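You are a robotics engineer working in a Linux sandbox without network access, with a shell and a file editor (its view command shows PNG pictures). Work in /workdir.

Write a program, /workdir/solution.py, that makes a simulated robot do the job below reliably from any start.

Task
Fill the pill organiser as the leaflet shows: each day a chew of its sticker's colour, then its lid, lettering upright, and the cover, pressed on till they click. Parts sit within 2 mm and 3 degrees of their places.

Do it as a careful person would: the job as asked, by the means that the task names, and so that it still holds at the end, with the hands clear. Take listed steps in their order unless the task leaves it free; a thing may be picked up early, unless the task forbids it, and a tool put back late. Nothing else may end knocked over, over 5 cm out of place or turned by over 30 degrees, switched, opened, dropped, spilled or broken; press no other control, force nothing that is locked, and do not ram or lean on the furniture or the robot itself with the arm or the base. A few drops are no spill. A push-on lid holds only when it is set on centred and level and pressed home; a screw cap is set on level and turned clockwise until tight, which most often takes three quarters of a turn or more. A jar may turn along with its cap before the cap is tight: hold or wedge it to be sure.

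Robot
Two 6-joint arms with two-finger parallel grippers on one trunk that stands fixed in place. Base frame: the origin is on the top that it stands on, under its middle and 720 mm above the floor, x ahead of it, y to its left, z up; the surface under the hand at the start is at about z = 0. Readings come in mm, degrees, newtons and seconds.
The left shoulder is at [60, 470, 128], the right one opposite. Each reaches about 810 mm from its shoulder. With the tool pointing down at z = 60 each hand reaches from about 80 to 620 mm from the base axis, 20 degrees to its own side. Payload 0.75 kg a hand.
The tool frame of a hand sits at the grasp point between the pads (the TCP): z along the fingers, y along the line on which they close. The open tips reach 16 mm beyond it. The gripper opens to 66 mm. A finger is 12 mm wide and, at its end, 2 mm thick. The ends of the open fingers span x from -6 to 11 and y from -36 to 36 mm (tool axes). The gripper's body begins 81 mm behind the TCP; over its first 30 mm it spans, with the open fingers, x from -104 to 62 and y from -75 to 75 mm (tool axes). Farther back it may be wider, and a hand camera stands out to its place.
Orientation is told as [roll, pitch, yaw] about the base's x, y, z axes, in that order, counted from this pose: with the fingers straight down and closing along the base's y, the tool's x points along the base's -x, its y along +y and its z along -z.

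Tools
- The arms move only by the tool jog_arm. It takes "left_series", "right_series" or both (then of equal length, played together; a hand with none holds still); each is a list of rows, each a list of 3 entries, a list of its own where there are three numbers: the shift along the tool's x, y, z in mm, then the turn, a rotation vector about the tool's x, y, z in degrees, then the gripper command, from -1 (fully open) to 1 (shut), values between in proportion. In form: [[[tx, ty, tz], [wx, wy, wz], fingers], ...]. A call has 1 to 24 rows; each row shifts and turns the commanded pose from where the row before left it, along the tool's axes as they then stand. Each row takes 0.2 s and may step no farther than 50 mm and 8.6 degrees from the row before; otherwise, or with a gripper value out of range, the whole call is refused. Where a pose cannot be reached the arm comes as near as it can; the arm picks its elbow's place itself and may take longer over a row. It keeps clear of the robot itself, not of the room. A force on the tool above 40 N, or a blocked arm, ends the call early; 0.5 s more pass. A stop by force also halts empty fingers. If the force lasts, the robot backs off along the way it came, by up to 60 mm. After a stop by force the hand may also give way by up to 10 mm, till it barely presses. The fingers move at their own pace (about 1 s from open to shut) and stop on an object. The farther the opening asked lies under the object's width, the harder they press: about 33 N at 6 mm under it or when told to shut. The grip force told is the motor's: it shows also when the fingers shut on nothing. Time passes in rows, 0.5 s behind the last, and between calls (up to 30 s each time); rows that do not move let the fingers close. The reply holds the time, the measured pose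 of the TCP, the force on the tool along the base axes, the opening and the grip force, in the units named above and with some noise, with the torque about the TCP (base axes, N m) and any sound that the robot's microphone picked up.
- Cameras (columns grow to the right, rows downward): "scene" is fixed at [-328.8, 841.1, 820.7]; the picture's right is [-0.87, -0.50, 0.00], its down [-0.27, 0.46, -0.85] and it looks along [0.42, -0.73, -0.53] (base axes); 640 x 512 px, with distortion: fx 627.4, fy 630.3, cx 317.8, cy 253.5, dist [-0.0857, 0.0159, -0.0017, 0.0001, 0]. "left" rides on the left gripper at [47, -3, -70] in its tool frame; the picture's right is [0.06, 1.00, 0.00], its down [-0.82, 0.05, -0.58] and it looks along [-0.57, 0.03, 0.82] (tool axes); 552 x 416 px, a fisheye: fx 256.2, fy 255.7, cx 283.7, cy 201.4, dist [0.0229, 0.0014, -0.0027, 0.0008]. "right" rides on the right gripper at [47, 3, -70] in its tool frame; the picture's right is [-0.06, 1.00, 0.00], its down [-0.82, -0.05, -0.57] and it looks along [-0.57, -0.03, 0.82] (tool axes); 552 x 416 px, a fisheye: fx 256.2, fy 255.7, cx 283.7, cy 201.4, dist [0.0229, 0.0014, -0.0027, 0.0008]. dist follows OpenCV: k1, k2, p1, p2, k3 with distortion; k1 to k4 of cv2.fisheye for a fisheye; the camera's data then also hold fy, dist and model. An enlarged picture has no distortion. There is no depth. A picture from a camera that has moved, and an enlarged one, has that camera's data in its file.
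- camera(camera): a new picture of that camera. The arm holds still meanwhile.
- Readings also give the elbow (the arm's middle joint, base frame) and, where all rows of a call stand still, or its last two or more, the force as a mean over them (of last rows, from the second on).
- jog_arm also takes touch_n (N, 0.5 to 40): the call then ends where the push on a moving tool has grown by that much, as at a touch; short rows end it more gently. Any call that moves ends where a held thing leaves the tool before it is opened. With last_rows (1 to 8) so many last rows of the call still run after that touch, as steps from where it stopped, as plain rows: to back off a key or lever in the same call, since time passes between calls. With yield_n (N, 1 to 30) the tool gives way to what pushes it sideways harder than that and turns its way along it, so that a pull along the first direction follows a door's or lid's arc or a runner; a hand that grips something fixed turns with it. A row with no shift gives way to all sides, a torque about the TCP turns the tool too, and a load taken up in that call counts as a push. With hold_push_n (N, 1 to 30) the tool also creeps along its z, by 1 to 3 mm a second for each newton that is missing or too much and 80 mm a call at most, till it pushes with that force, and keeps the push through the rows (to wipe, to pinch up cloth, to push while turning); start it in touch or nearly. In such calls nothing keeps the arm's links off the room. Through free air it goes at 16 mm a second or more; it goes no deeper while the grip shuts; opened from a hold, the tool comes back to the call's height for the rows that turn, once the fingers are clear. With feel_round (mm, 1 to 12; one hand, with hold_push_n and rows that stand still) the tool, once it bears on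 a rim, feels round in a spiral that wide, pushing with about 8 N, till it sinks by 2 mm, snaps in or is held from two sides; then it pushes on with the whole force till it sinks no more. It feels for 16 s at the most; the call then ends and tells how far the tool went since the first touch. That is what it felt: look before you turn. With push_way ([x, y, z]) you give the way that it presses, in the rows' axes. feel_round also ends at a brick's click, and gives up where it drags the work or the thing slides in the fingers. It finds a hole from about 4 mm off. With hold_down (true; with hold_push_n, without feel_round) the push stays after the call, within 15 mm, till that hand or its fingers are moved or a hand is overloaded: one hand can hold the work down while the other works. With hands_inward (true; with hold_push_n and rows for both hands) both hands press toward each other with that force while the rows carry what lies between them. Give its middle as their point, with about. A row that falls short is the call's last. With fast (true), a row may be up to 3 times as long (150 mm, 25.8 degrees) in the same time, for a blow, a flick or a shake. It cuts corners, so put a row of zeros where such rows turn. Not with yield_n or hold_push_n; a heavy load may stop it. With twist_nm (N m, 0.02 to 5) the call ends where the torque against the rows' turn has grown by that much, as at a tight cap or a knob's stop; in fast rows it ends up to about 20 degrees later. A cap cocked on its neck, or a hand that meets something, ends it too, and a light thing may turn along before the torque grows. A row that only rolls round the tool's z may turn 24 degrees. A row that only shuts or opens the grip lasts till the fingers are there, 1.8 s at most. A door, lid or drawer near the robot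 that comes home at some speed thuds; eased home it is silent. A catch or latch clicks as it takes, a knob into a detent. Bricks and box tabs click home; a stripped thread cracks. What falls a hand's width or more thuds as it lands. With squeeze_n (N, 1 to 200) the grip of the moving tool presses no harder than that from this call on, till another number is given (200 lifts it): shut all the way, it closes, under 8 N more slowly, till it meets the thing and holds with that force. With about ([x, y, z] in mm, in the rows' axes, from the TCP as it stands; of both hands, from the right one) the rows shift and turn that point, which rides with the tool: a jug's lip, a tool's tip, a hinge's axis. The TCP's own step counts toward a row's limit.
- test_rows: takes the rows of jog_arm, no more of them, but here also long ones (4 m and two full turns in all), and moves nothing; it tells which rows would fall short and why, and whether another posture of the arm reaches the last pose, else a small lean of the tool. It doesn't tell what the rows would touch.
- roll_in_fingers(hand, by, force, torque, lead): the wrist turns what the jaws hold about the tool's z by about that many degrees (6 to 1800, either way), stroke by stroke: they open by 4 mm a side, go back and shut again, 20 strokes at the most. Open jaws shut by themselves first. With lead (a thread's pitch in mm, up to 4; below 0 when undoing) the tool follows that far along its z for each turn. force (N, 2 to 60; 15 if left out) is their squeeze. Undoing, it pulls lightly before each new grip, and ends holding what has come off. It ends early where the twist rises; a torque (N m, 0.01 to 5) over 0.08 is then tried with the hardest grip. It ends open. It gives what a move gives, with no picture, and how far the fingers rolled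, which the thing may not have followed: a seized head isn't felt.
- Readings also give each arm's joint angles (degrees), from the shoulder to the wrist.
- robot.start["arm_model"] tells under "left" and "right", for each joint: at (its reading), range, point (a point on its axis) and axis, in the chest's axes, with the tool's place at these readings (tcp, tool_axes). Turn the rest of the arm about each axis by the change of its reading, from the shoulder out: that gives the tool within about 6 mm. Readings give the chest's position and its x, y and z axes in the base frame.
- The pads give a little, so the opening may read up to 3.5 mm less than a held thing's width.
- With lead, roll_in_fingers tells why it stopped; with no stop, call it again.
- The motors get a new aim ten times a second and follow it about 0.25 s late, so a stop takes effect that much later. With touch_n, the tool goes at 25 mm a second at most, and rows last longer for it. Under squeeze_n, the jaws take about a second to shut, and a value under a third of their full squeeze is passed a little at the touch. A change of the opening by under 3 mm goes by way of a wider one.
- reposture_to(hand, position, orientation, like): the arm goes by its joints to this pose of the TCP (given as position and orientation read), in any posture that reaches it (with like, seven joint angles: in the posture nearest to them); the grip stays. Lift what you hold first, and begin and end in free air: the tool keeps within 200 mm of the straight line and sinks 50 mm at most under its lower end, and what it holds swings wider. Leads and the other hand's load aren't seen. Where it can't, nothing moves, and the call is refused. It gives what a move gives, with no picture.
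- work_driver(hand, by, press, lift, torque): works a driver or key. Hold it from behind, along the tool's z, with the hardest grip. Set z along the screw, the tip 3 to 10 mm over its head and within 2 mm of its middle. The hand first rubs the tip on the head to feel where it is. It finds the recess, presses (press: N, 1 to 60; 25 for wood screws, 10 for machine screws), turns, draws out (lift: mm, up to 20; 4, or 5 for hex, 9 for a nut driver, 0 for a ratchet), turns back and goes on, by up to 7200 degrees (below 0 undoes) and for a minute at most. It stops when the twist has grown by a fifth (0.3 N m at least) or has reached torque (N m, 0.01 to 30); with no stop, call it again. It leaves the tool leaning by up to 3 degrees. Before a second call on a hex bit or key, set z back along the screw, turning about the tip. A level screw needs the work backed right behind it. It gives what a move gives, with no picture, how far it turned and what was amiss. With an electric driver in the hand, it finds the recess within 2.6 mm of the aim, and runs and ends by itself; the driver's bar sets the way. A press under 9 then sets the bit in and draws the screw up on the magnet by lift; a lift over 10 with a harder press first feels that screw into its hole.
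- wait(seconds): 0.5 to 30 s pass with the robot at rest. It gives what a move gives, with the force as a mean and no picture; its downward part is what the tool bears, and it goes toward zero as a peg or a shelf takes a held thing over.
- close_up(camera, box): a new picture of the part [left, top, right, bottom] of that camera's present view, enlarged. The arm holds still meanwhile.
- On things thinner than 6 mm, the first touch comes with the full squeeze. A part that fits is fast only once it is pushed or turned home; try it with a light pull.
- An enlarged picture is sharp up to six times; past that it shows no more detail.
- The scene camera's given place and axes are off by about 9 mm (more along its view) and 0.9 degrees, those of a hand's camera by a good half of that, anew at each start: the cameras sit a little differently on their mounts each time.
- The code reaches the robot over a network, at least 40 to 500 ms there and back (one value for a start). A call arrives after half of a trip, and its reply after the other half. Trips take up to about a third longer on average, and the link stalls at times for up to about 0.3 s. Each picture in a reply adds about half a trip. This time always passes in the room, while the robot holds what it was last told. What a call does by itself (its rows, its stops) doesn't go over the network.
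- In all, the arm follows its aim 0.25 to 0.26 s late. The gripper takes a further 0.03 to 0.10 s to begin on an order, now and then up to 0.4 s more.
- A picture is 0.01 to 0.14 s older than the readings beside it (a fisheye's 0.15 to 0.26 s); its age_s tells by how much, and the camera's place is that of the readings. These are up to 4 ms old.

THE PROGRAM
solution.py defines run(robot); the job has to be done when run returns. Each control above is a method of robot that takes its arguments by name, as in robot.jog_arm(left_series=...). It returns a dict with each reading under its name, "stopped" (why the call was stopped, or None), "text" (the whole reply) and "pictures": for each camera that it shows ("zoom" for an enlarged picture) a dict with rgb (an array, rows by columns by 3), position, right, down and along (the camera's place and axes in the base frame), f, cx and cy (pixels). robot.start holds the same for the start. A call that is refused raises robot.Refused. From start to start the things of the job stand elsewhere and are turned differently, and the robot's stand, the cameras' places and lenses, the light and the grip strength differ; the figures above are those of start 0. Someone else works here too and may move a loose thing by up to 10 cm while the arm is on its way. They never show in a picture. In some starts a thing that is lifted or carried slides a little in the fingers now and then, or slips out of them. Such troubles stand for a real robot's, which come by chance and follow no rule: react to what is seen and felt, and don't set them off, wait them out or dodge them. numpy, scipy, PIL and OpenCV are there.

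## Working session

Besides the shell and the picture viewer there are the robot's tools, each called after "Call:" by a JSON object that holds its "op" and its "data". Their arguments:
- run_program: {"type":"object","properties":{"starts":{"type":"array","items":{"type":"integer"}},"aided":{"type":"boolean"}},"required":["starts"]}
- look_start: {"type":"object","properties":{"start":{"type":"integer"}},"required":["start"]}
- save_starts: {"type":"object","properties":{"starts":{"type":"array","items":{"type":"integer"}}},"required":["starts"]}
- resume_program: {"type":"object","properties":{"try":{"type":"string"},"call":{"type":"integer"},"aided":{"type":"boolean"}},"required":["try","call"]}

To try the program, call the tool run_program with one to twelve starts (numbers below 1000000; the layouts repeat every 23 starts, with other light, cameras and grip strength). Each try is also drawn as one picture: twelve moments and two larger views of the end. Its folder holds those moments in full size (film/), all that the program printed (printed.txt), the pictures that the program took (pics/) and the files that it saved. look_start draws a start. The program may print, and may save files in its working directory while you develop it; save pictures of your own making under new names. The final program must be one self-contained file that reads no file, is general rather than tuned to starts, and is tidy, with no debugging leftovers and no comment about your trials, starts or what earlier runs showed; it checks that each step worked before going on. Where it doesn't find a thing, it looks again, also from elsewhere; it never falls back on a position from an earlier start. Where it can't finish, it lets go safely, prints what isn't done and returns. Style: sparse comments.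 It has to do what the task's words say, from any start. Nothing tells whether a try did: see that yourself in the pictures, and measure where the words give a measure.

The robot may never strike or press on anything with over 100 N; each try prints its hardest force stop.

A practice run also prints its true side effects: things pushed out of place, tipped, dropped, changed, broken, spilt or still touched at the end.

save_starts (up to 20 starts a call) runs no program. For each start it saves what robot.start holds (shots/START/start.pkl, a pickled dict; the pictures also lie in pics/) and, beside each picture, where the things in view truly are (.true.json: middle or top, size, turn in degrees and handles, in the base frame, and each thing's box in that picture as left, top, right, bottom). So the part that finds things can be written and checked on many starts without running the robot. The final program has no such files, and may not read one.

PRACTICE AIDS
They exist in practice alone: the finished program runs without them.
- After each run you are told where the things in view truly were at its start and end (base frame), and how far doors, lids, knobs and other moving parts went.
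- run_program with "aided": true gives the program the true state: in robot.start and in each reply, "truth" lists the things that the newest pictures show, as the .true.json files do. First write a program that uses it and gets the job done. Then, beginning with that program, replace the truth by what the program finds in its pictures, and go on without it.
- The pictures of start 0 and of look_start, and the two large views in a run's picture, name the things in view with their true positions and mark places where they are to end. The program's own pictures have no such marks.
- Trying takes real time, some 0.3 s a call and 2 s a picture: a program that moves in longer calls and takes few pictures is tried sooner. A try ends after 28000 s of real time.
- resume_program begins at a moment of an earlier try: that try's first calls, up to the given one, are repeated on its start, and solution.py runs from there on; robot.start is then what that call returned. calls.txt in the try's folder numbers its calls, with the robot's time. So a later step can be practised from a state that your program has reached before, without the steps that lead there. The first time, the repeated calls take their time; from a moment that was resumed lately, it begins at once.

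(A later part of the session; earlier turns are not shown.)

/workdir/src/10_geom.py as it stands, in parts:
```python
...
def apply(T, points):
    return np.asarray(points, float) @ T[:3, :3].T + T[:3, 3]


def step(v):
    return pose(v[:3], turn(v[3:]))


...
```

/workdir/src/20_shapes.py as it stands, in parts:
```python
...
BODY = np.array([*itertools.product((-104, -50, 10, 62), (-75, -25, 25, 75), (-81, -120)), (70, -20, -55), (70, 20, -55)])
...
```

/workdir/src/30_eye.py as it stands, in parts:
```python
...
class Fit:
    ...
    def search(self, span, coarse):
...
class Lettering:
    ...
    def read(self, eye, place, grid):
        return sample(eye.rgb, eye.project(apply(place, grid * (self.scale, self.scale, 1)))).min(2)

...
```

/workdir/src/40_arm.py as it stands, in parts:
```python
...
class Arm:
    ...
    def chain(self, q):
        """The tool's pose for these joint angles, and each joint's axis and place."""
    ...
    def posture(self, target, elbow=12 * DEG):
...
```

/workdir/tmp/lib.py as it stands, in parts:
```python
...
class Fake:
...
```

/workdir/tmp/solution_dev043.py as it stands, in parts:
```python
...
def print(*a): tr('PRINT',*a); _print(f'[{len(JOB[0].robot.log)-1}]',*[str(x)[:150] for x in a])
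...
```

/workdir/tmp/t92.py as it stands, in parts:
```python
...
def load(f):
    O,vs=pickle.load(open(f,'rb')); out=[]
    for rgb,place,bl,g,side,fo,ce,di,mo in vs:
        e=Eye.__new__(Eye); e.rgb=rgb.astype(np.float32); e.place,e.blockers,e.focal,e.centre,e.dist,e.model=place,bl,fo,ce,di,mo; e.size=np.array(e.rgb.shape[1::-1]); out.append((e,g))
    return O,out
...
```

```bash
cd /workdir && sed -n 1,330p src/60_job.py
```

```text
# ---------------------------------------------------------------- the job

# Where a hand looks from: x, y, z, yaw, pitch.
OUTLOOKS = {"right": [(330, -100, 200, 0, 10), (400, -200, 250, 90, 10), (300, -120, 150, 160, 0), (200, -130, 250, 90, 15),
                      (200, -250, 250, 90, 10), (440, -400, 270, 0, 10), (250, -450, 270, 0, 10)],
            "left": [(290, 20, 190, -10, 10), (370, 120, 240, -90, 10), (270, 10, 150, -160, 0), (170, 130, 260, -90, 15),
                     (210, 310, 260, -90, 10), (400, 280, 270, -20, 10)]}
SHIFTS = [(0, 0, 0, 0, 0), (-40, 0, 30, 35, 5), (30, 0, -20, -35, -5)]
# Heights of the fingertips.
HIGH, TRAVEL, HOVER, DEEPEST = 100, 72, 65, 17.8


def surroundings(organiser, seat):
    return apply(organiser @ pose((0, seat[1, 3], 17)), corners((42, 54), 18))


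def upright(kind, found):
    return pose(apply(found, kind.pivot), levelled(found)[:3, :3]) @ pose(-kind.pivot)


def near_seat(off, share):
    return np.less(apart(off, np.eye(4)), (2 * share, 3 * DEG * share)).all()


def to_floor(part, found, seat, camera):
    """A chew known to stand on the floor is slid there along the line of sight, and its print scaled to suit."""
    ray = apply(found, CHEW.pivot) - camera[:3, 3]
    further = -(inv(seat) @ found)[2, 3] / ray[2]
    part.lettering.scale *= 1 + further
    return pose(further * ray) @ found


class Job:
    def __init__(self, robot):
        self.robot, self.arms = robot, [Arm(robot, side) for side in OUTLOOKS]
        self.arm, self.out = self.arms[0], set(self.arms)
        self.reckoning = self.table = self.planner = None
        # The part in the fingers, and the one that has been touched and is not yet known to be well placed.
        self.held = self.astray = None
        self.steps = [(CHEW, day) for day in range(7)] + [(LID, day) for day in range(7)] + [(COVER, 3)]
        self.flaws, self.shaken, self.clicks_due = [], [], 0

    @property
    def organiser(self):
        return self.reckoning.organiser

    @property
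    def clicks(self):
        """The clicks heard, less the pops of parts that came loose again."""
        return sum(arm.snaps - arm.pops for arm in self.arms)

    def park(self, arm):
        arm.travel(outlook(300, 0.9 * arm.shoulder[1], 250, 0, 0), 130)
        self.out.discard(arm)

    def use(self, arm):
        for other in self.out - {arm}:
            self.park(other)
        self.arm, self.out = arm, {arm}

    # ------------------------------------------------------------ looking round

    def visit(self, arm, hand, height):
        self.use(arm)
        arm.opening = 66
        if free := arm.can_travel(hand, height):
            arm.travel(hand, height)
        return free

    def tour(self, shift):
        for arm in self.arms:
            for view in OUTLOOKS[arm.side]:
                if self.visit(arm, outlook(*np.add(view, shift)), 130):
                    eye = arm.look()
                    if not self.reckoning and arm.fingers_seen < 0.97:
                        arm.find_fingers(eye)
                    yield eye

    def survey(self):
        eyes = []
        for shift in SHIFTS:
            eyes += self.tour(shift)
            if found := first_sight(eyes):
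                break
        else:
            raise Impasse("the organiser was not found")
        eye, fit = found
        self.reckoning = Reckoning(self.arms, eye.place @ fit.pose)
        self.table = Table(self.reckoning)
        self.planner = Planner(self.arms, self.table)
        plan = apply(self.organiser, patch((-40, 40), (-130, 130), RIM))
        eyes.sort(key=lambda other: (other is not eye, other.arm is not eye.arm,
                                     -other.colours(plan)[1].mean() * sharpness(other, self.organiser)))
        near = [eye for eye in eyes if self.sight_organiser(eye) is not None]
        self.reckoning.rework()
        for arm in self.arms:
            arm.white = white_balance([eye for eye in near if eye.arm is arm], self.organiser)
        for eye in eyes:
            eye.rgb /= eye.arm.white
        self.take_stock(eyes)
        for arm in self.arms:
            arm.wall = side_wall(eyes, np.sign(arm.shoulder[1]))
        self.table.colours = [sticker_colour(near, self.organiser, day) for day in range(7)]

    def take_stock(self, eyes):
        for eye in eyes:
            eye.place = eye.arm.camera(eye.q)
            eye.blockers = np.vstack([eye.blockers, carried(inv(eye.place) @ self.organiser, ORGANISER, -0.5)])
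            self.table.note(eye)
        for cover in spot_cover(eyes, self.organiser):
            self.table.merge(cover)

    def find(self, kind, name):
        for shift in SHIFTS[1:] + SHIFTS[:1]:
            if not self.table.candidates(kind, name):
                self.take_stock(list(self.tour(shift)))
        return self.table.candidates(kind, name)

    def seated_lids(self, organiser, grow, without=None):
        return [carried(organiser @ part.seat, LID.solid, grow)
                for part in self.table.seated if part.kind is LID and part is not without]

    def sight_organiser(self, eye, guess=None, blockers=()):
        arm, pivot = eye.arm, np.array([0, 0, 20.0])
        doubt = self.reckoning.doubt(arm, eye.q, self.organiser, pivot)
        seen = inv(arm.camera(eye.q)) @ (self.organiser if guess is None else guess)
        options = {"pivot": pivot, "blockers": np.vstack([eye.blockers, *blockers, *self.seated_lids(seen, 1)])}
        reach = np.linalg.norm(doubt[:2])
        strip = Fit(eye, strip_edges, seen, 3 * doubt, min(30, 6 * reach), **options)
        fit = max((Fit(eye, organiser_edges, start, k * doubt, min(30, times * reach), **options)
                   for start, k, times in ((seen, 2, 3), (seen, 4, 6), (strip.pose, 3, 0.6))), key=lambda fit: fit.score)
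        if doubt[1] > 6:
            fit = slide_along(eye, fit, 2 * doubt)
        if fit.share < 0.55 or fit.count < (40 if reach < 6 else 250):
            return None
        if guess is None and not self.reckoning.learn(arm, eye.q, fit):
            return None
        eye.place = arm.camera(eye.q)
        return eye.place @ fit.pose

    def measure(self, eye, part, place, sigma, reach, blockers=None):
        kind, (inside, outside) = part.kind, part.colours(eye, place)
        tint = eye.haze(inside, outside) if kind is COVER else eye.tint(vivid(inside), dull(outside))
        if kind is COVER and not eye.colours(apply(place, COVER_ENDS))[1].all():
            # From one end alone, a shift along its length cannot be told from a slope.
            sigma = sigma * (0.05, 1, 1, 1, 1, 1)
        return Fit(eye, kind.edges, inv(eye.place) @ place, sigma, reach, kind.pivot, tint, blockers)

    def recognise(self, eye, part, place, sigma, reach, blockers=None):
        """The pose of a part that has been seen closely before: by its lettering, or else by its outline."""
        seen, likeness = part.lettering.match(eye, inv(eye.place) @ place, sigma, reach) if part.lettering else (None, 0)
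        if likeness > 0.7:
            return eye.place @ seen
        fit = self.measure(eye, part, place, sigma, reach, blockers)
        both_agree = likeness > 0.5 and fit.share > 0.3 and np.linalg.norm(apply(seen - fit.pose, fit.pivot)) < 1.2
        return eye.place @ fit.pose if fit.share > 0.45 or both_agree else None

    # ------------------------------------------------------------ picking up

    def still_there(self, part):
        kind, name, planned = part.kind, part.name, part.place
        part.weight = min(part.weight, 0.3)
        self.table.note(self.arm.look())
        return (part in self.table.parts and (part.kind, part.name) == (kind, name)
                and np.less(apart(part.place, planned), (10, 20 * DEG)).all())

    def cover_there(self, part):
        """Finds the cover from high enough to see all of it; true if it is about where it was thought to be."""
        arm, planned = self.arm, part.place
        hand = self.planner.overview(part)
        self.planner.shun(arm, hand, 1.5)
        if not self.visit(arm, hand, HIGH):
            return False
        eye = arm.look()
        self.sight_organiser(eye)
        fits = [self.measure(eye, part, guess.place, spread((15, 10, 2), (0.7, 0.7, 4)), 14)
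                for guess in [part] + spot_cover([eye], self.organiser)]
        fit = max(fits, key=lambda fit: (sum(cover_ends(eye, eye.place @ fit.pose)), fit.score))
        part.place = upright(COVER, eye.place @ fit.pose)
        if fit.share < 0.55 or not any(cover_ends(eye, part.place)):
            self.table.forget(part)
            return False
        return apart(part.place, planned)[0] < 15

    def locate(self, part, sigma, reach, learn=True):
        arm, kind = self.arm, part.kind
        eye = arm.look(None if kind is COVER else apply(part.place, corners(kind.half, kind.top, 16)))
        fit = self.measure(eye, part, part.place, sigma, reach)
        if kind is COVER:
            if fit.share < 0.55 or not max(cover_ends(eye, eye.place @ fit.pose), default=True):
                raise Trouble(f"the {part} is not where it was")
        else:
            inside, outside = part.colours(eye, eye.place @ fit.pose)
            if fit.share < 0.55 or abs(chroma(vivid(inside)) - chroma(dull(outside))) < 0.12:
                self.table.forget(part)
                raise Trouble(f"the {part} is not where it was")
            if learn:
                self.reckoning.learn(arm, eye.q, fit, loose=True)
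        part.place = upright(kind, arm.camera() @ fit.pose)
        part.lettering = Lettering(eye, kind, inv(arm.camera()) @ part.place) if kind is CHEW else None
        return eye

    def pick(self, part):
        arm, kind, grasp = self.arm, part.kind, part.hold.grasp
        eye = self.locate(part, spread((6, 6, 3), (1, 1, 6)), 9)
        if kind is LID and apart(turned := bar_side(eye, part.place), part.place)[1] > 1:
            part.place, part.bar_read = turned, True
            raise Trouble(f"the {part} lies the other way round")
        arm.travel(raised(part.place @ grasp, kind.depth + 8), HOVER)
        self.locate(part, spread((3, 3, 1.5), (0.6, 0.6, 3)), 4)
        arm.settle(raised(part.place @ grasp, kind.depth + 4), within=1.5)
        arm.move(raised(part.place @ grasp, 1))
        for again in (True, True, False):
            arm.settle(part.place @ grasp)
            if kind is CHEW:
                self.locate(part, spread((1.5, 1.5, 0.4), (0.3, 0.3, 2)), 3, learn=False)
            self.grip(part)
            x, y, z = (grasp @ part.grip)[:3, 3]
            if not again or np.linalg.norm((x / 2, y / 2, z)) < 0.2 * kind.depth + 0.3:
                return
            self.held = None
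            arm.fingers(part.hold.opening)

    def grip(self, part):
        arm, grasp = self.arm, part.hold.grasp
        self.table.forget(part)
        self.astray = part
        arm.fingers(0, part.kind.squeeze)
        if not self.gripping(part):
            raise Trouble(f"the {part} was missed")
        # The fingers centre the part and square it up.
        x, _, z, _, pitch, _ = unstep(pose(-TIP) @ inv(arm.hand) @ part.place @ grasp @ pose(TIP))
        part.grip, self.held = pose(TIP) @ step([x, 0, z, 0, pitch, 0]) @ pose(-TIP) @ inv(grasp), part

    def gripping(self, part):
        return self.arm.opening == 0 and -4.5 < self.arm.gap - part.hold.width < 2.5

    def check_grip(self, eye):
        arm, part = self.arm, self.held
        thought = arm.hand @ part.grip
        loose = spread((0.8, 2, 2), (3, 1, 1)) if part.hold.across else spread((2, 0.8, 2), (1, 3, 1))
        found = self.recognise(eye, part, thought, spread(0.4, 0.7) if part.lettering else loose, 5)
        if found is not None and part.lettering and np.linalg.norm((found - thought)[:3, 3]) > 1:
            found = self.recognise(eye, part, thought, loose, 5)
        if found is None or not self.gripping(part):
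            raise Trouble(f"the {part} has shifted in the fingers")
        part.grip = inv(arm.hand) @ found

    # ------------------------------------------------------------ putting down

    def carry(self, place, above):
        arm, part = self.arm, self.held
        arm.travel(raised(place, above) @ inv(part.grip), HIGH if part.kind is COVER else TRAVEL)
        if not self.gripping(part):
            raise Trouble(f"the {part} slipped out")

    def sight(self, seat, organiser=None):
        """Compares the held part with the organiser in one picture; gives the organiser's pose."""
        arm, part = self.arm, self.held
        kind, near = part.kind, self.organiser if organiser is None else organiser
        if kind is COVER:
            eye, held = arm.look(), []
        else:
            eye = arm.look(np.vstack([apply(arm.hand @ part.grip, corners(kind.half, kind.top, 5)), surroundings(near, seat)]))
            self.check_grip(eye)
            held = [carried(inv(eye.place) @ arm.hand @ part.grip, kind.solid, 1)]
        organiser = self.sight_organiser(eye, organiser, held)
        if organiser is None:
            raise Trouble("the organiser is not seen well enough")
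        return organiser

    def steer(self, place, above, within, tries=14):
        grip = self.held.grip
        slack = (0.5, 40, 90) if self.held.kind is COVER else (0.5 if above else 1, 10, 25)
        self.arm.settle(raised(place, above) @ inv(grip), grip[:3, 3], within, slack, tries)

    def let_go(self, opening):
        self.arm.fingers(opening)
        self.held = None
        self.arm.lift(HOVER)

    def put_down(self, place):
        arm, part = self.arm, self.held
        arm.travel(raised(place, 8) @ inv(part.grip), HIGH if part.kind is COVER else TRAVEL)
        if arm.gap < 5:
            raise Trouble(f"the {part} slipped out")
        with contextlib.suppress(Stop):
            self.steer(place, 2, 2, 4)
            self.steer(place, 0, 1.0, 3)
        part.place = arm.hand @ part.grip
        self.let_go(arm.gap + 11)

    def set_aside(self):
        part = self.held
        if part.kind is COVER:
            self.put_down(part.place)
            return self.stands(part)
        rests = self.planner.landings(part, self.arm, part.grip)
        rest = next((rest for rest in rests if self.reaches(rest @ inv(part.grip))), None)
        if rest is None:
            raise Trouble(f"there is no room to put the {part} down")
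        self.put_down(rest)

    def stands(self, part):
        part.place, part.weight = flat(*part.place[:2, 3], 0, heading(part.place)), 1.0
        self.table.parts.append(part)
        self.astray = None

    def seated(self, part, seat):
        part.seat, part.place, part.day = seat, self.organiser @ seat, self.steps.pop(0)[1]
        self.table.seated.append(part)
        self.held = self.astray = None

    def unseat(self, part):
        self.table.seated.remove(part)
        self.steps.insert(0, (part.kind, part.day))
        self.astray = part

    def hover(self, part):
        arm, hand = part.hold.arm, self.organiser @ part.seat @ part.hold.grasp
        self.use(arm)
        arm.opening = part.hold.opening
        arm.travel(raised(hand, HOVER - apply(hand, TIP)[2]), TRAVEL)

    def inspect(self, part, seat):
        """The organiser's pose, and that of the released part as seen from its seat."""
        eye = self.arm.look(surroundings(self.organiser, seat))
        organiser = self.sight_organiser(eye, self.organiser)
        if organiser is None:
            raise Trouble("the organiser is not seen well enough")
```

```bash
cd /workdir && sed -n 330,800p src/60_job.py
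```

```text
            raise Trouble("the organiser is not seen well enough")
        seen = inv(eye.place) @ organiser
        blockers = np.vstack([eye.blockers, carried(seen, WALLS[:-1], 0.3), *self.seated_lids(seen, 2.5, part)])
        reach = 8 if part.kind is CHEW else 2.5
        found = self.recognise(eye, part, organiser @ seat, spread((3, 3, 0.2), (0.4, 0.4, 4)), reach, blockers)
        if found is None:
            raise Trouble(f"the {part} is not seen in its place")
        if part.kind is CHEW:
            found = to_floor(part, found, organiser @ seat, eye.place)
        off = inv(organiser @ seat) @ found
        return organiser, flat(*apply(off, part.kind.pivot)[:2], 0, heading(off))

    # ------------------------------------------------------------ chews

    def tip_height(self, organiser):
        return apply(inv(organiser) @ self.arm.hand, TIP)[2]

    def touch_down(self, seat, organiser):
        arm, part, heights = self.arm, self.held, [np.inf]
        for _ in range(3):
            self.steer(organiser @ seat, 0, 0.8, 1)
            organiser = self.sight(seat, organiser)
            heights.append((inv(organiser @ seat) @ arm.hand @ part.grip)[2, 3])
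            blocked = heights[-2] - 0.4 < heights[-1] < 2.5
            if heights[-1] < 0 or blocked:
                part.grip = inv(arm.hand) @ to_floor(part, arm.hand @ part.grip, organiser @ seat, arm.camera())
            if heights[-1] < 1 or blocked:
                break
        return organiser

    def set_chew(self, seat, organiser):
        """Even a short fall makes a chew bounce, but fingers that open too deep in the cell jam in its rim."""
        arm, part = self.arm, self.held
        for share in (0.35, 0.4, 0.5, 0.6):
            self.steer(organiser @ seat, 2.5, 0.7, 8)
            organiser = self.touch_down(seat, organiser)
            off, tips = inv(organiser @ seat) @ arm.hand @ part.grip, self.tip_height(organiser)
            if near_seat(off, share) and off[2, 3] < 1.5 or tips < DEEPEST:
                break
        if tips < DEEPEST:
            self.steer(organiser @ seat, off[2, 3] + DEEPEST + 1 - tips, 0.7)
        arm.fingers(arm.gap + 3.2)
        if arm.gap < arm.opening - 1.1:
            arm.fingers(arm.gap - 0.5)
        self.held = None

    def reach_in(self, part, seat, organiser, off, lean):
        """Brings the open fingers round a chew in its cell. They lean toward the cell's middle, to clear the rim."""
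        arm, depth = self.arm, CHEW_TOP - CHEW.depth

        def hand(above):
            side = off[1, 3]
            tips = pose((0, -np.clip(side / 8, -0.5, 0.5), depth + above), turn((np.clip(side * lean, -0.24, 0.24), 0, 0)))
            return organiser @ seat @ off @ tips @ pose((0, 0, -depth)) @ part.hold.grasp

        arm.opening = part.hold.width + 3.2
        arm.move(hand(10), 8)
        organiser, off = self.inspect(part, seat)
        arm.settle(hand(6), within=0.6)
        arm.settle(hand(2.5), within=0.8, tries=3)
        arm.settle(hand(0), within=0.8, tries=3)
        return organiser, off

    def seat_chew(self, seat):
        """Seen at a slant, a chew seems a little further from the camera than it is."""
        arm, part, seat = self.arm, self.held, seat @ pose((0.35, 0, 0))
        self.carry(self.organiser @ seat, RIM - FLOOR + 7)
        organiser = self.sight(seat)
        arm.move(raised(organiser @ seat, 7) @ inv(part.grip), 7)
        self.set_chew(seat, self.sight(seat, organiser))
        self.centre_chew(part, seat, 0.42)

    def centre_chew(self, part, seat, strictest):
        """Sets a chew in its cell again and again, till it is seen to be in the middle."""
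        arm, shallowest = self.arm, FLOOR + CHEW_TOP - 2
        for share, lean in zip(np.linspace(strictest, 0.9, 9), itertools.cycle((0.05, 0.035, 0.07))):
            organiser, off = self.inspect(part, seat)
            if near_seat(off, share) or self.tip_height(organiser) > shallowest:
                arm.lift(HOVER)
                organiser, off = self.inspect(part, seat)
                if near_seat(off, share + 0.12):
                    return self.seated(part, seat)
                organiser, off = self.reach_in(part, seat, organiser, off, lean)
            if self.tip_height(organiser) < shallowest:
                part.place = organiser @ seat @ off
                self.grip(part)
                self.set_chew(seat, organiser)
        arm.lift(HOVER)
        if not near_seat(self.inspect(part, seat)[1], 1):
            self.flaws.append(f"a {part} is off the middle of its cell")
        self.seated(part, seat)

    def check_chew(self, part):
        self.hover(part)
        self.unseat(part)
        self.centre_chew(part, part.seat, 0.6)

    # ------------------------------------------------------------ lids and cover

    def snap_on(self, place, way, stride, force):
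        """Lowers the held part by way of these offsets and presses it, feeling round on a rim. True if it goes on."""
        arm, grip, clicks, snaps, path = self.arm, self.held.grip, self.clicks, self.arm.snaps, [self.arm.q]
        for offset in way:
            path += arm.straight(path[-1], place @ pose(offset) @ inv(grip), stride)
        with contextlib.suppress(Stop):
            arm.follow(path[1:])
        if self.clicks == clicks and self.gripping(self.held):
            arm.press(force, feel_round=3)
        # A part that is down without a click stays, since pulling at it would lift the organiser and shake the chews.
        off = inv(place) @ arm.hand @ grip
        return self.clicks > clicks or (off[2, 3] < 2.5 and (arm.snaps > snaps or near_seat(off, 1.5)))

    def snapped(self, seat):
        part = self.held
        self.clicks_due += 1
        self.seated(part, seat)
        self.let_go(part.hold.opening)

    def seat_lid(self, seat):
        """The aim is a little away from the last lid, which pops loose if it is bumped."""
        arm, part, organiser = self.arm, self.held, None
        self.carry(self.organiser @ seat, PLUG + 7)
        for _ in range(3):
            organiser = self.sight(seat, organiser)
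            place = organiser @ pose((0, -0.4, 0)) @ seat
            arm.move(raised(place, PLUG + 2.5) @ inv(part.grip), 8)
            self.steer(place, PLUG + 2, 0.9)
            if self.snap_on(place, [(0, 0, 1.5)], 3, 15):
                return self.snapped(seat)
            arm.move(raised(place, PLUG + 7) @ inv(part.grip), 8)
        raise Trouble(f"the {part} did not go on")

    def seat_cover(self, seat):
        """One end goes on first, with room to spare. Drawn back till that end bears, the other one clears the rim."""
        arm, part, lids, rim = self.arm, self.held, LID.rest + LID_TOP - SHOULDER, RIM - SHOULDER
        arm.move(raised(arm.hand, 12))
        self.check_grip(arm.look())
        self.carry(self.organiser @ seat, lids + 12)
        organiser = self.sight(seat)
        arm.move(raised(organiser @ seat, lids + 6) @ inv(part.grip), 8)
        place = self.sight(seat, organiser) @ seat
        out = np.sign((place[:3, 3] - arm.shoulder) @ place[:3, 0])
        self.steer(place, lids + 4, 0.9)
        self.steer(place @ pose((1.2 * out, 0, 0)), rim + 4, 1.1, 4)
        way = [(along * out, 0, above) for along, above in ((1.2, rim / 2), (-3.8, rim / 2), (-3.8, 2), (-1, 1.5))]
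        if not self.snap_on(place, way, 1.5, 20):
            raise Trouble(f"the {part} did not go on")
        self.snapped(seat)

    def push_home(self, part):
        """Presses a part on with shut fingers. A lid that has come out of its place is put on anew."""
        self.hover(part)
        if part.kind is LID and not self.lid_sits(part, part.seat):
            self.clicks_due -= 1
            return self.unseat(part)
        arm, hand = self.arm, raised(self.organiser @ part.seat @ part.hold.grasp, part.kind.depth + 4)
        arm.fingers(0)
        arm.move(hand, 8)
        arm.settle(hand, within=1.2)
        arm.press(13)
        arm.lift(HOVER)

    def await_click(self, kind):
        """Goes over the parts of this kind, the latest first, till the missing click has come."""
        for part in [part for part in self.table.seated[::-1] if part.kind is kind]:
            self.push_home(part)
            if self.clicks >= self.clicks_due:
                return
        self.clicks_due = self.clicks
        self.flaws.append("a click was not heard")

    def lid_sits(self, part, seat):
        for height in (HOVER, HOVER + 15):
            self.arm.lift(height)
            with contextlib.suppress(Trouble):
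                if near_seat(self.inspect(part, seat)[1], 1):
                    return True
        return False

    # ------------------------------------------------------------ fallen parts

    def wide_looks(self, places):
        for place in places:
            arm, hands = self.planner.viewpoints(np.r_[place[:2, 3], 70])
            yield from (arm.look() for hand in hands if self.visit(arm, hand, 130))
        yield from self.tour(SHIFTS[0])

    def examine(self, part, spot):
        (arm, hands), eyes = self.planner.viewpoints(spot), []
        for hand in hands:
            if self.visit(arm, hand, HIGH):
                eyes.append(arm.look(spot + corners((40, 40), 15)))
                self.sight_organiser(eyes[-1])
        for eye in eyes:
            eye.place = arm.camera(eye.q)
        place = lying_pose(part, eyes, self.table.twins(part), self.table.solids(organiser=WALLS))
        if place is not None and part.kind is LID:
            return bar_side(max(eyes, key=lambda eye: unit(inv(place) @ eye.place[:, 3])[2]), place)
        return place

    def search(self, part):
        tried = []
        for eye in self.wide_looks([self.arm.hand, part.place]):
            for spot in stray_spots(eye, part, self.table.twins(part), self.organiser)[:2]:
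                if sum(np.linalg.norm(spot - other) < 25 for other in tried) < 2:
                    tried.append(spot)
                    if (place := self.examine(part, spot)) is not None:
                        return place
        return None

    def close_in(self, part):
        kind, middle = part.kind, apply(part.place, part.kind.middle)
        view = Silhouette(self.arm.look(apply(part.place, vertices(kind.solid, -14))), part, self.table.twins(part))
        if not view.found:
            raise Trouble(f"the {part} is not where it was")
        part.place, _ = match_silhouettes(kind, [view], self.table.solids(organiser=WALLS), part.place[None, :3, :3],
                                          middle, np.repeat((30, 3e4), 3))

    def rescue(self, part):
        """One move toward getting a stray part to stand on the table again. False if it is not found."""
        place = None if part.kind is COVER else self.search(part)
        if place is None:
            self.astray = None
            return False
        part.place = place
        if place[2, 2] > np.cos(9 * DEG) and place[2, 3] < 4:
            self.stands(part)
            return True
        self.astray, part.hold = part, self.planner.righting(part)
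        arm, grasp = part.hold.arm, part.hold.grasp
        self.use(arm)
        self.planner.shun(arm, place @ grasp, 3)
        if self.reaches(place @ grasp):
            arm.opening = part.hold.opening
            arm.travel(place @ grasp @ pose((0, 0, -25)), TRAVEL + 15)
            self.close_in(part)
            arm.settle(part.place @ grasp @ pose((0, 0, -16)), within=0.8)
            arm.move(part.place @ grasp @ pose((0, 0, -1)), 5)
            arm.settle(part.place @ grasp, tries=4)
            self.grip(part)
            self.set_aside()
        return True

    # ------------------------------------------------------------ the steps

    def reaches(self, hand):
        clear = self.arm.can_travel(hand, TRAVEL)
        if not clear:
            self.planner.shun(self.arm, hand, 20)
        return clear

    def attempt(self, kind, day):
        name = {CHEW: self.table.colours[day], LID: DAYS[day], COVER: "clear"}[kind]
        if not (parts := self.find(kind, name)):
            if not self.rescue(Part(kind, name, self.organiser)):
                raise Impasse(f"no {name} {kind.name} was found")
            return
        part, part.hold, part.place, goal = self.planner.plan(parts, self.organiser @ kind.seat(day))
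        arm, grasp, seat = part.hold.arm, part.hold.grasp, inv(self.organiser) @ goal
        self.use(arm)
        if not self.reaches(part.place @ grasp):
            return
        arm.opening = part.hold.opening
        if kind is COVER and not self.cover_there(part):
            return
        try:
            arm.travel(part.place @ grasp, TRAVEL, descend=False)
            if kind is not COVER and not self.still_there(part) or not self.reaches(goal @ grasp):
                return
            self.planner.shun(arm, part.place @ grasp, 2)
            self.pick(part)
        except Stop:
            self.planner.shun(arm, part.place @ grasp, 20)
            raise
        if goal[2, 3] == 0:
            self.put_down(goal)
            self.stands(part)
        elif kind is CHEW:
            self.seat_chew(seat)
        elif kind is LID:
            self.seat_lid(seat)
            if self.clicks >= self.clicks_due and not self.lid_sits(part, seat):
                self.flaws.append(f"{DAYS[day]}'s lid clicked, but was not seen in its place")
        else:
            self.seat_cover(seat)

    def release(self):
        arm = self.arm
        if arm.opening == 0 and self.held and arm.gap > 5:
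            self.set_aside()
        elif arm.opening == 0:
            self.let_go(arm.gap + 3.2)
        arm.lift(HOVER)
        self.held, arm.opening = None, 66
        arm.lift(110)

    def recover(self):
        self.release()
        if self.astray:
            self.shaken = [part for part in self.table.seated if (LID, part.day) in self.steps]
        elif self.table:
            self.table.note(self.arm.look())

    def work(self):
        effort, upset = collections.Counter(), False
        while self.steps or self.clicks < self.clicks_due:
            effort[len(self.steps)] += 4 if upset else 1
            if effort[len(self.steps)] > 60:
                raise Impasse("too many tries at one step have failed")
            try:
                if upset:
                    self.recover()
                upset = False
                if not self.table:
                    self.survey()
                elif self.astray:
                    self.rescue(self.astray)
                elif self.clicks < self.clicks_due:
                    self.await_click(LID if self.steps else COVER)
                elif self.shaken and self.steps[0][0] is LID:
                    self.check_chew(self.shaken.pop(0))
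                else:
                    self.attempt(*self.steps[0])
            except (Trouble, ValueError, cv2.error) as trouble:
                print("Trying again:", trouble)
                upset = True

    def withdraw(self):
        for _ in range(3):
            with contextlib.suppress(Trouble):
                self.release()
                for arm in list(self.out):
                    self.park(arm)
                return

    def undone(self):
        return self.flaws + ["the cover" if kind is COVER else f"{DAYS[day]}'s {kind.name}" for kind, day in self.steps]


def run(robot):
    job = Job(robot)
    try:
        job.work()
    except Exception as reason:
        print("Stopped:", reason)
    job.withdraw()
    print("Not done: " + "; ".join(job.undone()) if job.undone() else "The organiser is filled and closed.")
```

```bash
cd /workdir && cat tmp/mk.sh tmp/full.py tmp/hybrid.py; cat tmp/lib.py; ls -d runs/*_start{4,27,50,73,96}; grep -n "def free_spots" -A 32 src/55_table.py; grep -n "def risk" -A 25 src/55_table.py
```

```text
#!/bin/bash
# usage: mk.sh experiment.py  -> solution.py
cd /workdir; for f in src/*.py; do cat $f; done > solution.py; cat tmp/dev.py "$@" >> solution.py; python3 -m py_compile solution.py
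MAXREC=12; MAXT=8
class Hybrid:
    def __init__(s,robot,path,n):
        s.r=robot; s.L=pickle.load(open(path,'rb'))[:n+1]; s.start=s.L[0][2]; s.i=1; s.Refused=robot.Refused
    def __getattr__(s,n):
        def f(**k):
            if s.i>=len(s.L): return getattr(s.r,n)(**k)
            m,_,r=s.L[s.i]; s.i+=1
            if m!=n: raise KeyboardInterrupt(f'diverged at {s.i-1}')
            return {**r,'pictures':{c:{**p,'rgb':cv2.imdecode(p['rgb'],1)} for c,p in r['pictures'].items()}}
        return f
_run2=run
def run(robot): _run2(Hybrid(robot,f'/workdir/runs/{HY[0]}/log.pkl',HY[1]))
import glob,pickle,json,time,os
exec(compile("\n".join(open(f).read() for f in sorted(glob.glob('/workdir/src/*.py'))),'lib','exec'))
exec(compile(open('/workdir/tmp/dev.py').read(),'dev','exec'))
class Fake:
    def __init__(s,start): s.start=start
def shot(n): return pickle.load(open(f'/workdir/shots/{n}/start.pkl','rb'))
def mont(ims,path,cols=4,size=480):
    out=[]
    for a in ims:
        k=size/max(a.shape[:2]); a=cv2.resize(np.clip(a,0,255).astype(np.uint8),None,fx=k,fy=k,interpolation=cv2.INTER_AREA)
        if a.ndim==2: a=np.dstack([a]*3)
        out.append(a)
    h=max(a.shape[0] for a in out); w=max(a.shape[1] for a in out)
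    out=[np.pad(a,((0,h-a.shape[0]),(0,w-a.shape[1]),(0,0))) for a in out]
    cols=min(cols,len(out))
    while len(out)%cols: out.append(out[0]*0)
    cv2.imwrite(path,np.vstack([np.hstack(out[i:i+cols]) for i in range(0,len(out),cols)])[...,::-1])
runs/023_start27
runs/024_start27
runs/034_start50
runs/036_start50
runs/037_start50
runs/041_start50
runs/042_start50
runs/045_start73
runs/049_start96
60:    def free_spots(self, part):
61-        spots = plan_grid((220, 0), (140, 160), 20, 0).reshape(-1, 3)
62-        cost = sum(self.risk(spots[:, None] + patch((-size, size), (-size, size), 6, 7), part)
63-                   for size in part.kind.half.max() + np.array([12, 24, 40]))
64-        cost += np.linalg.norm(spots - (180, -20, 0), axis=1) / 80
65-        return spots[np.argsort(cost)[:6]]
66-
67-
51:    def risk(self, points, without, organiser=ORGANISER):
52-        """For each set of points, how near it comes to things and how much of it is in unseen room."""
53-        gaps = clearance(points, self.solids(without, organiser)).min(1)
54-        empty = np.zeros(points.shape[:2], bool)
55-        for eye, ground in self.views:
56-            rgb, seen = eye.colours(points)
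57-            empty |= seen & bare(rgb, ground)
58-        return (6 - gaps).clip(0) ** 2 / 5 + 50 * (gaps < -1) + 15 * (1 - empty.mean(1))
59-
60-    def free_spots(self, part):
61-        spots = plan_grid((220, 0), (140, 160), 20, 0).reshape(-1, 3)
62-        cost = sum(self.risk(spots[:, None] + patch((-size, size), (-size, size), 6, 7), part)
63-                   for size in part.kind.half.max() + np.array([12, 24, 40]))
64-        cost += np.linalg.norm(spots - (180, -20, 0), axis=1) / 80
65-        return spots[np.argsort(cost)[:6]]
66-
67-ls: cannot access 'runs/*_start4': No such file or directory
```

```bash
cd /workdir && tmp/mk.sh tmp/trace.py tmp/full.py && grep -h "REFUSED" runs/04[5-9]*/trace.txt runs/05*/trace.txt | cut -c1-170 | sed 's/^\[[0-9]*\]//' | sed 's/[0-9.]\+/N/g' | sort | uniq -c | sort -rn | head; grep -c REFUSED runs/04[5-9]*/trace.txt runs/05*/trace.txt | grep -v ":0"; grep -h "PLAN Tue\|REFUSED" runs/049_start96/trace.txt runs/045_start73/trace.txt | cut -c1-200
```

```text
      6    REFUSED left taken
      3    REFUSED right right hand would fall short: row N, N, N (row N: the arm would meet the robot's body; short by N mm and N degree
      3    REFUSED right right hand would fall short: row N (row N: the arm would meet the robot's body; short by N mm and N degrees; no cl
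      1    REFUSED right right hand would fall short: row N, N, N, N, N, N, N (row N: the arm would meet the robot's body; short by N mm an
runs/048_start85/trace.txt:1
runs/048_start91/trace.txt:2
runs/048_start93/trace.txt:2
runs/049_start96/trace.txt:1
runs/049_start99/trace.txt:1
runs/053_start93/trace.txt:2
runs/054_start93/trace.txt:2
runs/056_start104/trace.txt:2
[402] PLAN Tuesday lid right (np.True_, 37) [  64.4 -343.8 -155.6] -> [120. -20.   0.   0.]
[403]   REFUSED right right hand would fall short: row 6, 7, 8, 9, 10, 11, 12 (row 6: the arm would meet the robot's body; short by 31.0 mm an
[403] PLAN Tuesday lid right (np.True_, -37) [  64.4 -343.8 -155.6] -> [120. -20.   0.   0.]
[434] PLAN Tuesday lid right (np.False_, 0) [120.1 -19.7  -0.2] -> [336.7 -17.   29.  -89.7]
[388] PLAN Tuesday lid right (np.True_, 37) [  64.5 -343.3 -158.2] -> [120. -20.   0.   0.]
[406] PLAN Tuesday lid right (np.False_, 0) [120.6 -19.8  -0.1] -> [336.7 -18.   29.  -89.8]
```

Call:
{"op": "run_program", "data": {"starts": [119]}}

```text
start 119: the program ran to its end; ended at 809 s after 430 calls; force stops 0; side effects: none; picture: runs/058_start119/film.png
truly, at the start (base frame, mm): calcium chew middle [514.0, -114.0, 7.0], turned 87.0 degrees; iron chew middle [329.0, 243.0, 7.0], turned 84.0 degrees; calcium chew middle [133.0, 218.0, 7.0], turned 46.0 degrees; zinc chew middle [98.0, 8.0, 7.0], turned 39.0 degrees; iron chew middle [516.0, 91.0, 7.0], turned 157.0 degrees; calcium chew middle [362.0, 113.0, 7.0], turned -111.0 degrees; zinc chew middle [373.0, 232.0, 7.0], turned 35.0 degrees; monday lid middle [313.0, -416.0, 8.0], turned 71.0 degrees; tuesday lid middle [57.0, -342.0, 8.0], turned -156.0 degrees; wednesday lid middle [464.0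, -286.0, 8.0], turned 86.0 degrees; thursday lid middle [427.0, -473.0, 8.0], turned 118.0 degrees; friday lid middle [210.0, -48.0, 8.0], turned -156.0 degrees; saturday lid middle [345.0, -299.0, 8.0], turned -173.0 degrees; sunday lid middle [191.0, -310.0, 8.0], turned -132.0 degrees; organiser cover middle [435.0, -68.0, 13.0], turned -84.0 degrees; pill organiser middle [318.0, -90.0, 20.0], turned -90.0 degrees
truly, at the end (base frame, mm): calcium chew middle [331.0, -161.0, 16.0], turned 0.0 degrees; iron chew middle [331.0, -18.0, 16.0], turned 90.0 degrees; calcium chew middle [331.0, -53.0, 16.0], turned 90.0 degrees; zinc chew middle [330.0, -90.0, 16.0], turned 90.0 degrees; iron chew middle [331.0, -126.0, 16.0], turned 0.0 degrees; zinc chew middle [331.0, -197.0, 16.0], turned -90.0 degrees; monday lid middle [331.0, 19.0, 37.0], turned -90.0 degrees; tuesday lid middle [57.0, -342.0, 8.0], turned -156.0 degrees; wednesday lid middle [464.0, -286.0, 8.0], turned 86.0 degrees; thursday lid middle [427.0, -473.0, 8.0], turned 118.0 degrees; friday lid middle [210.0, -48.0, 8.0], turned -156.0 degrees; saturday lid middle [345.0, -299.0, 8.0], turned -173.0 degrees; sunday lid middle [191.0, -310.0, 8.0], turned -132.0 degrees; organiser cover middle [435.0, -68.0, 13.0], turned -84.0 degrees; price ticket middle [230.0, 392.0, 29.0], turned -90.0 degrees; lane divider middle [377.0, 407.0, 30.0], turned -90.0 degrees
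[428] Stopped: too many tries at one step have failed
[430] Not done: Tuesday's lid; Wednesday's lid; Thursday's lid; Friday's lid; Saturday's lid; Sunday's lid; the cover
i0:0.2/0.1 c0:0.4/0.2 i1:0.6/0.3 c1:0.8/0.5 i2:0.3/0.3 c2:0.2/0.1 i3:0.7/0.4 c3:1.0/0.4 i4:0.6/0.1 c4:0.8/0.1 i5:1.0/0.4 i5:0.2/0.5 c5:0.4/0.6 i6:0.4/0.1 c6:0.7/0.4 left 7 calls 431 clock 808.9 real 1093 MB 358
```

```bash
cd /workdir; uptime; grep "PLAN Tue\|REFUSED\|SURVEY\|FINGERS" runs/058_start119/trace.txt | cut -c1-230 | head -30;  grep "PLAN Tue" runs/058_start119/trace.txt | cut -d' ' -f5-7 | sort | uniq -c; python3 - <<'E'
import pickle
L=pickle.load(open('runs/058_start119/log.pkl','rb'))
for i,(n,k,r) in enumerate(L):
    if n=='test_rows' and 366<i<378: print(i,len(k['right_series']),r['text'][:500])
E
```

```text
 12:56:32 up 19:01,  0 users,  load average: 0.18, 0.37, 0.50
[5]   FINGERS right 1.0 [ 3.  -2.7 -1.5  0.  -0.4 -0.2]
[28]   FINGERS left 1.0 [ 1.   1.9 -1.1  0.3  0.3  0.2]
[43] SURVEY [323.6 -88.5   0.    0.    0.    0.4] ['pink', 'brown', 'pink', 'green', 'brown', 'pink', 'green'] [('Monday lid', 321, -414, 0.63), ('brown chew', 332, 244, 0.71), ('Saturday lid', 351, -296, 0.64), ('pink chew', 366,
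[368] PLAN Tuesday lid right (np.True_, 37) [  63.4 -348.4 -153.4] -> [120. -20.   0.   0.]
[369]   REFUSED right right hand would fall short: row 19 (row 19: the arm would meet the robot's body; short by 6.0 mm and 0.0 degrees; anoth
[369] PLAN Tuesday lid right (np.True_, 30) [  63.4 -348.4 -153.4] -> [120. -20.   0.  45.]
[370]   REFUSED right right hand would fall short: row 18 (row 18: the arm would meet the robot's body; short by 13.0 mm and 0.0 degrees; no c
[370] PLAN Tuesday lid right (np.True_, -37) [  63.4 -348.4 -153.4] -> [120. -20.   0.   0.]
[371]   REFUSED right right hand would fall short: row 17, 18 (row 17: the arm would meet the robot's body; short by 8.0 mm and 0.0 degrees; n
[371] PLAN Tuesday lid right (np.False_, 37) [  63.4 -348.4 -153.4] -> [120. -20.   0.  90.]
[372]   REFUSED right right hand would fall short: row 19, 21, 22 (row 19: the arm would meet the robot's body; short by 9.0 mm and 0.0 degree
[372] PLAN Tuesday lid right (np.True_, 22) [  63.4 -348.4 -153.4] -> [120. -20.   0.  45.]
[373]   REFUSED right right hand would fall short: row 20 (row 20: the arm would meet the robot's body; short by 16.0 mm and 0.0 degrees; no c
[373] PLAN Tuesday lid right (np.True_, -30) [  63.4 -348.4 -153.4] -> [120. -20.   0.   0.]
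[374]   REFUSED right right hand would fall short: row 17, 18 (row 17: the arm would meet the robot's body; short by 21.0 mm and 0.0 degrees; 
[374] PLAN Tuesday lid right (np.False_, -37) [  63.4 -348.4 -153.4] -> [120. -20.   0.  45.]
[375]   REFUSED right right hand would fall short: row 14, 15 (row 14: the arm would meet the robot's body; short by 12.0 mm and 0.0 degrees; 
[375] PLAN Tuesday lid right (np.False_, 30) [  63.4 -348.4 -153.4] -> [120. -20.   0.  45.]
[376]   REFUSED right right hand would fall short: row 18, 20, 21 (row 18: the arm would meet the robot's body; short by 16.0 mm and 0.0 degre
[376] PLAN Tuesday lid right (np.True_, 15) [  63.4 -348.4 -153.4] -> [120. -20.   0.  45.]
[377]   REFUSED right right hand would fall short: row 20, 23 (row 20: the arm would meet the robot's body; short by 17.0 mm and 0.0 degrees; 
[377] PLAN Tuesday lid right (np.True_, -22) [  63.4 -348.4 -153.4] -> [120. -20.   0.   0.]
[378]   REFUSED right right hand would fall short: row 17, 18 (row 17: the arm would meet the robot's body; short by 22.0 mm and 0.0 degrees; 
[378] PLAN Tuesday lid right (np.False_, -30) [  63.4 -348.4 -153.4] -> [120. -20.   0.  45.]
[379]   REFUSED right right hand would fall short: row 13, 14 (row 13: the arm would meet the robot's body; short by 20.0 mm and 0.0 degrees; 
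[379] PLAN Tuesday lid right (np.False_, 22) [  63.4 -348.4 -153.4] -> [120. -20.   0.  45.]
[380]   REFUSED right right hand would fall short: row 18, 20, 21 (row 18: the arm would meet the robot's body; short by 18.0 mm and 0.0 degre
[380] PLAN Tuesday lid right (np.True_, -15) [  63.4 -348.4 -153.4] -> [120. -20.   0.   0.]
[381]   REFUSED right right hand would fall short: row 17, 18 (row 17: the arm would meet the robot's body; short by 24.0 mm and 0.0 degrees; 
[381] PLAN Tuesday lid right (np.True_, 37) [  63.4 -348.4 -153.4] -> [120. -20.   0.   0.]
      2 right (np.False_, -15)
      3 right (np.False_, -22)
      4 right (np.False_, -30)
      5 right (np.False_, -37)
      1 right (np.False_, -8)
      3 right (np.False_, 15)
      3 right (np.False_, 22)
      5 right (np.False_, 30)
      5 right (np.False_, 37)
      1 right (np.False_, 8)
      3 right (np.True_, -15)
      3 right (np.True_, -22)
      3 right (np.True_, -30)
      3 right (np.True_, -37)
      1 right (np.True_, -8)
      3 right (np.True_, 15)
      3 right (np.True_, 22)
      3 right (np.True_, 30)
      4 right (np.True_, 37)
      2 right (np.True_, 8)
369 22 right hand would fall short: row 19 (row 19: the arm would meet the robot's body; short by 6.0 mm and 0.0 degrees; another posture of the arm reaches the last pose)
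370 21 right hand would fall short: row 18 (row 18: the arm would meet the robot's body; short by 13.0 mm and 0.0 degrees; no clear posture reaches the last pose from here)
371 18 right hand would fall short: row 17, 18 (row 17: the arm would meet the robot's body; short by 8.0 mm and 0.0 degrees; no clear posture reaches the last pose from here; it does with the tool turned by [-5.0, 11.0, -9.0] degrees about the base axes)
372 22 right hand would fall short: row 19, 21, 22 (row 19: the arm would meet the robot's body; short by 9.0 mm and 0.0 degrees; no clear posture reaches the last pose from here; it does with the tool turned by [-21.0, -11.0, 19.0] degrees about the base axes)
373 23 right hand would fall short: row 20 (row 20: the arm would meet the robot's body; short by 16.0 mm and 0.0 degrees; no clear posture reaches the last pose from here)
374 18 right hand would fall short: row 17, 18 (row 17: the arm would meet the robot's body; short by 21.0 mm and 0.0 degrees; no clear posture reaches the last pose from here)
375 15 right hand would fall short: row 14, 15 (row 14: the arm would meet the robot's body; short by 12.0 mm and 0.0 degrees; no clear posture reaches the last pose from here)
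376 21 right hand would fall short: row 18, 20, 21 (row 18: the arm would meet the robot's body; short by 16.0 mm and 0.0 degrees; no clear posture reaches the last pose from here)
377 23 right hand would fall short: row 20, 23 (row 20: the arm would meet the robot's body; short by 17.0 mm and 0.0 degrees; no clear posture reaches the last pose from here)
```

```bash
cd /workdir && cat > tmp/t99.py <<'E'
exec(open('/workdir/tmp/lib.py').read())
import re,sys
out=[]
for f in sorted(glob.glob('runs/04[5-9]*/log.pkl')+glob.glob('runs/05*/log.pkl')):
    L=pickle.load(open(f,'rb'))
    if 'arm_model' not in L[0][2]: continue
    arms={s:Arm(Fake(L[0][2]),s) for s in ('left','right')}
    last=L[0][2]
    for i,(n,k,r) in enumerate(L):
        if 'left_position' in r: last=r
        if n=='test_rows':
            side='left' if 'left_series' in k else 'right'; a=arms[side]; a.read(last)
            T=a.chain(a.q)[0]; bad=[]
            m=re.search(r'fall short: row ([0-9, ]+) \(row \d+: ([^;]*); short by ([0-9.]+)',r['text'])
            if m: bad=[int(x) for x in m[1].split(',')]
            q=a.q
            for j,row in enumerate(k[side+'_series']):
                T=T@step(np.r_[row[0],np.radians(row[1])])
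                rad=np.linalg.norm((T[:3,3]-a.shoulder)[:2])
                if rad<215 or j+1 in bad:
                    out.append((f[5:-8],i,j+1,len(k[side+'_series']),j+1 in bad,float(m[3]) if bad and j+1==bad[0] else np.nan,T.copy(),a.shoulder,a.posture(T,0)))
pickle.dump(out,open('tmp/self.pkl','wb')); print(len(out),sum(o[4] for o in out))
E
time python3 tmp/t99.py; cat > tmp/t100.py <<'E'
exec(open('/workdir/tmp/lib.py').read())
out=pickle.load(open('tmp/self.pkl','rb'))
for run,i,j,n,bad,short,T,sh,q in out:
    if run=='058_start119' and i in(369,370,371,372,375) and j>n-8 or run in('049_start96',) and 402<i<406 and j>n-8 or run=='045_start73' and 388<i<391 and j>n-6:
        r=lambda p:np.linalg.norm((apply(T,p)-sh)[...,:2],axis=-1)
        print(run[4:],i,j,n,'BAD' if bad else '   ',short,'z',int(T[2,3]),'r',int(r((0,0,0))),'r70',int(r((0,0,-70))),'r200',int(r((0,0,-200))),'body',int(r(BODY).min()),None if q is None else np.degrees(q).round())
E
python3 tmp/t100.py
```

```text
911 168
start73 389 15 20     nan z 85 r 183 r70 227 r200 309 body 161 [ 98.   3. 126.  -7.  91. -12.]
start73 389 16 20     nan z 86 r 160 r70 203 r200 285 body 137 [ 99.  -1. 130.  -6.  90. -12.]
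start73 389 17 20     nan z 86 r 136 r70 180 r200 262 body 114 [100.  -5. 135.  -6.  90. -11.]
start73 389 18 20     nan z 70 r 136 r70 180 r200 262 body 114 [100.  -3. 136.  -6.  86. -11.]
start73 389 19 20     nan z 46 r 136 r70 180 r200 262 body 114 [100.   1. 138.  -6.  81. -10.]
start73 389 20 20     nan z 22 r 136 r70 179 r200 262 body 113 [100.   6. 139.  -6.  75.  -9.]
start96 403 6 12 BAD 31.0 z 86 r 318 r70 352 r200 413 body 280 [ 95.  17.  99.  -0.  92. -14.]
start96 403 7 12 BAD nan z 87 r 272 r70 311 r200 383 body 242 [101.  13. 108.  -1.  93. -10.]
start96 403 8 12 BAD nan z 87 r 224 r70 269 r200 352 body 204 [108.   9. 116.  -2.  94.  -7.]
start96 403 9 12 BAD nan z 87 r 188 r70 232 r200 314 body 166 [106.   3. 124.  -4.  92.  -9.]
start96 403 10 12 BAD nan z 86 r 152 r70 196 r200 277 body 129 [103.  -3. 132.  -6.  90. -11.]
start96 403 11 12 BAD nan z 70 r 136 r70 178 r200 259 body 112 [101.  -3. 137.  -7.  86. -11.]
start96 403 12 12 BAD nan z 22 r 136 r70 179 r200 259 body 112 [101.   5. 139.  -7.  75. -10.]
start96 404 15 18     nan z 91 r 189 r70 231 r200 312 body 144 [ 99.   2. 124.  -8.  92. 166.]
start96 404 16 18     nan z 91 r 149 r70 192 r200 272 body 108 [100.  -4. 133.  -7.  91. 167.]
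start96 404 17 18     nan z 75 r 129 r70 172 r200 253 body 91 [101.  -5. 138.  -7.  87. 168.]
start96 404 18 18     nan z 27 r 130 r70 172 r200 253 body 91 [101.   3. 141.  -7.  75. 170.]
start119 369 15 22     nan z 85 r 212 r70 254 r200 334 body 188 [ 99.   7. 120.  -9.  92. -15.]
start119 369 16 22     nan z 85 r 192 r70 234 r200 315 body 168 [100.   4. 124.  -8.  91. -15.]
start119 369 17 22     nan z 85 r 172 r70 214 r200 295 body 148 [101.   0. 128.  -8.  90. -14.]
start119 369 18 22     nan z 86 r 152 r70 194 r200 275 body 129 [102.  -3. 132.  -7.  90. -13.]
start119 369 19 22 BAD 6.0 z 86 r 132 r70 174 r200 256 body 109 [103.  -6. 136.  -7.  89. -12.]
start119 369 20 22     nan z 70 r 132 r70 174 r200 256 body 109 [103.  -4. 138.  -7.  86. -12.]
start119 369 21 22     nan z 46 r 131 r70 174 r200 256 body 108 [103.   0. 139.  -7.  80. -11.]
start119 369 22 22     nan z 22 r 131 r70 174 r200 256 body 108 [103.   5. 140.  -7.  74. -10.]
start119 370 14 21     nan z 85 r 203 r70 239 r200 307 body 170 [ 98.   1. 125.  -8.  87. -17.]
start119 370 15 21     nan z 86 r 183 r70 219 r200 287 body 150 [ 98.  -3. 129.  -8.  86. -16.]
start119 370 16 21     nan z 86 r 163 r70 199 r200 268 body 130 [ 99.  -6. 133.  -7.  86. -16.]
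start119 370 17 21     nan z 86 r 143 r70 179 r200 248 body 110 [100. -10. 137.  -7.  86. -15.]
start119 370 18 21 BAD 13.0 z 86 r 123 r70 159 r200 228 body 90 [101. -13. 140.  -6.  86. -14.]
start119 370 19 21     nan z 71 r 123 r70 159 r200 228 body 90 [101. -11. 142.  -6.  82. -14.]
start119 370 20 21     nan z 47 r 123 r70 159 r200 228 body 90 [101.  -7. 144.  -7.  76. -13.]
start119 370 21 21     nan z 23 r 123 r70 159 r200 228 body 90 [101.  -2. 145.  -7.  70. -12.]
start119 371 15 18     nan z 90 r 186 r70 228 r200 308 body 140 [100.   2. 125.  -9.  92. 165.]
start119 371 16 18     nan z 91 r 146 r70 188 r200 269 body 104 [101.  -5. 133.  -8.  91. 166.]
start119 371 17 18 BAD 8.0 z 75 r 126 r70 168 r200 249 body 87 [102.  -6. 139.  -7.  87. 168.]
start119 371 18 18 BAD nan z 27 r 125 r70 168 r200 249 body 87 [102.   3. 141.  -7.  75. 169.]
start119 372 15 22     nan z 85 r 208 r70 238 r200 304 body 159 [ 60.   2. 127.  21.  87.  25.]
start119 372 16 22     nan z 85 r 188 r70 218 r200 285 body 140 [ 59.  -1. 131.  20.  87.  24.]
start119 372 17 22     nan z 86 r 167 r70 198 r200 266 body 120 [ 58.  -4. 135.  20.  86.  22.]
start119 372 18 22     nan z 86 r 147 r70 177 r200 247 body 102 [ 56.  -8. 138.  19.  87.  21.]
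start119 372 19 22 BAD 9.0 z 86 r 127 r70 157 r200 228 body 84 [ 54. -11. 142.  18.  87.  20.]
start119 372 20 22     nan z 70 r 127 r70 157 r200 228 body 83 [ 54.  -8. 143.  18.  83.  18.]
start119 372 21 22 BAD nan z 46 r 127 r70 157 r200 227 body 83 [ 54.  -4. 145.  18.  77.  17.]
start119 372 22 22 BAD nan z 22 r 127 r70 157 r200 227 body 83 [ 54.   1. 146.  19.  71.  15.]
start119 375 12 15     nan z 91 r 186 r70 217 r200 285 body 114 [  58.   -2.  130.   20.   88. -157.]
start119 375 13 15     nan z 91 r 144 r70 174 r200 243 body 71 [  56.   -9.  138.   19.   88. -159.]
start119 375 14 15 BAD 12.0 z 76 r 123 r70 152 r200 222 body 49 [  55.  -10.  144.   18.   84. -161.]
start119 375 15 15 BAD nan z 27 r 123 r70 152 r200 221 body 49 [  55.   -1.  147.   19.   72. -165.]
real	0m11.480s
user	0m8.656s
sys	0m2.068s
```

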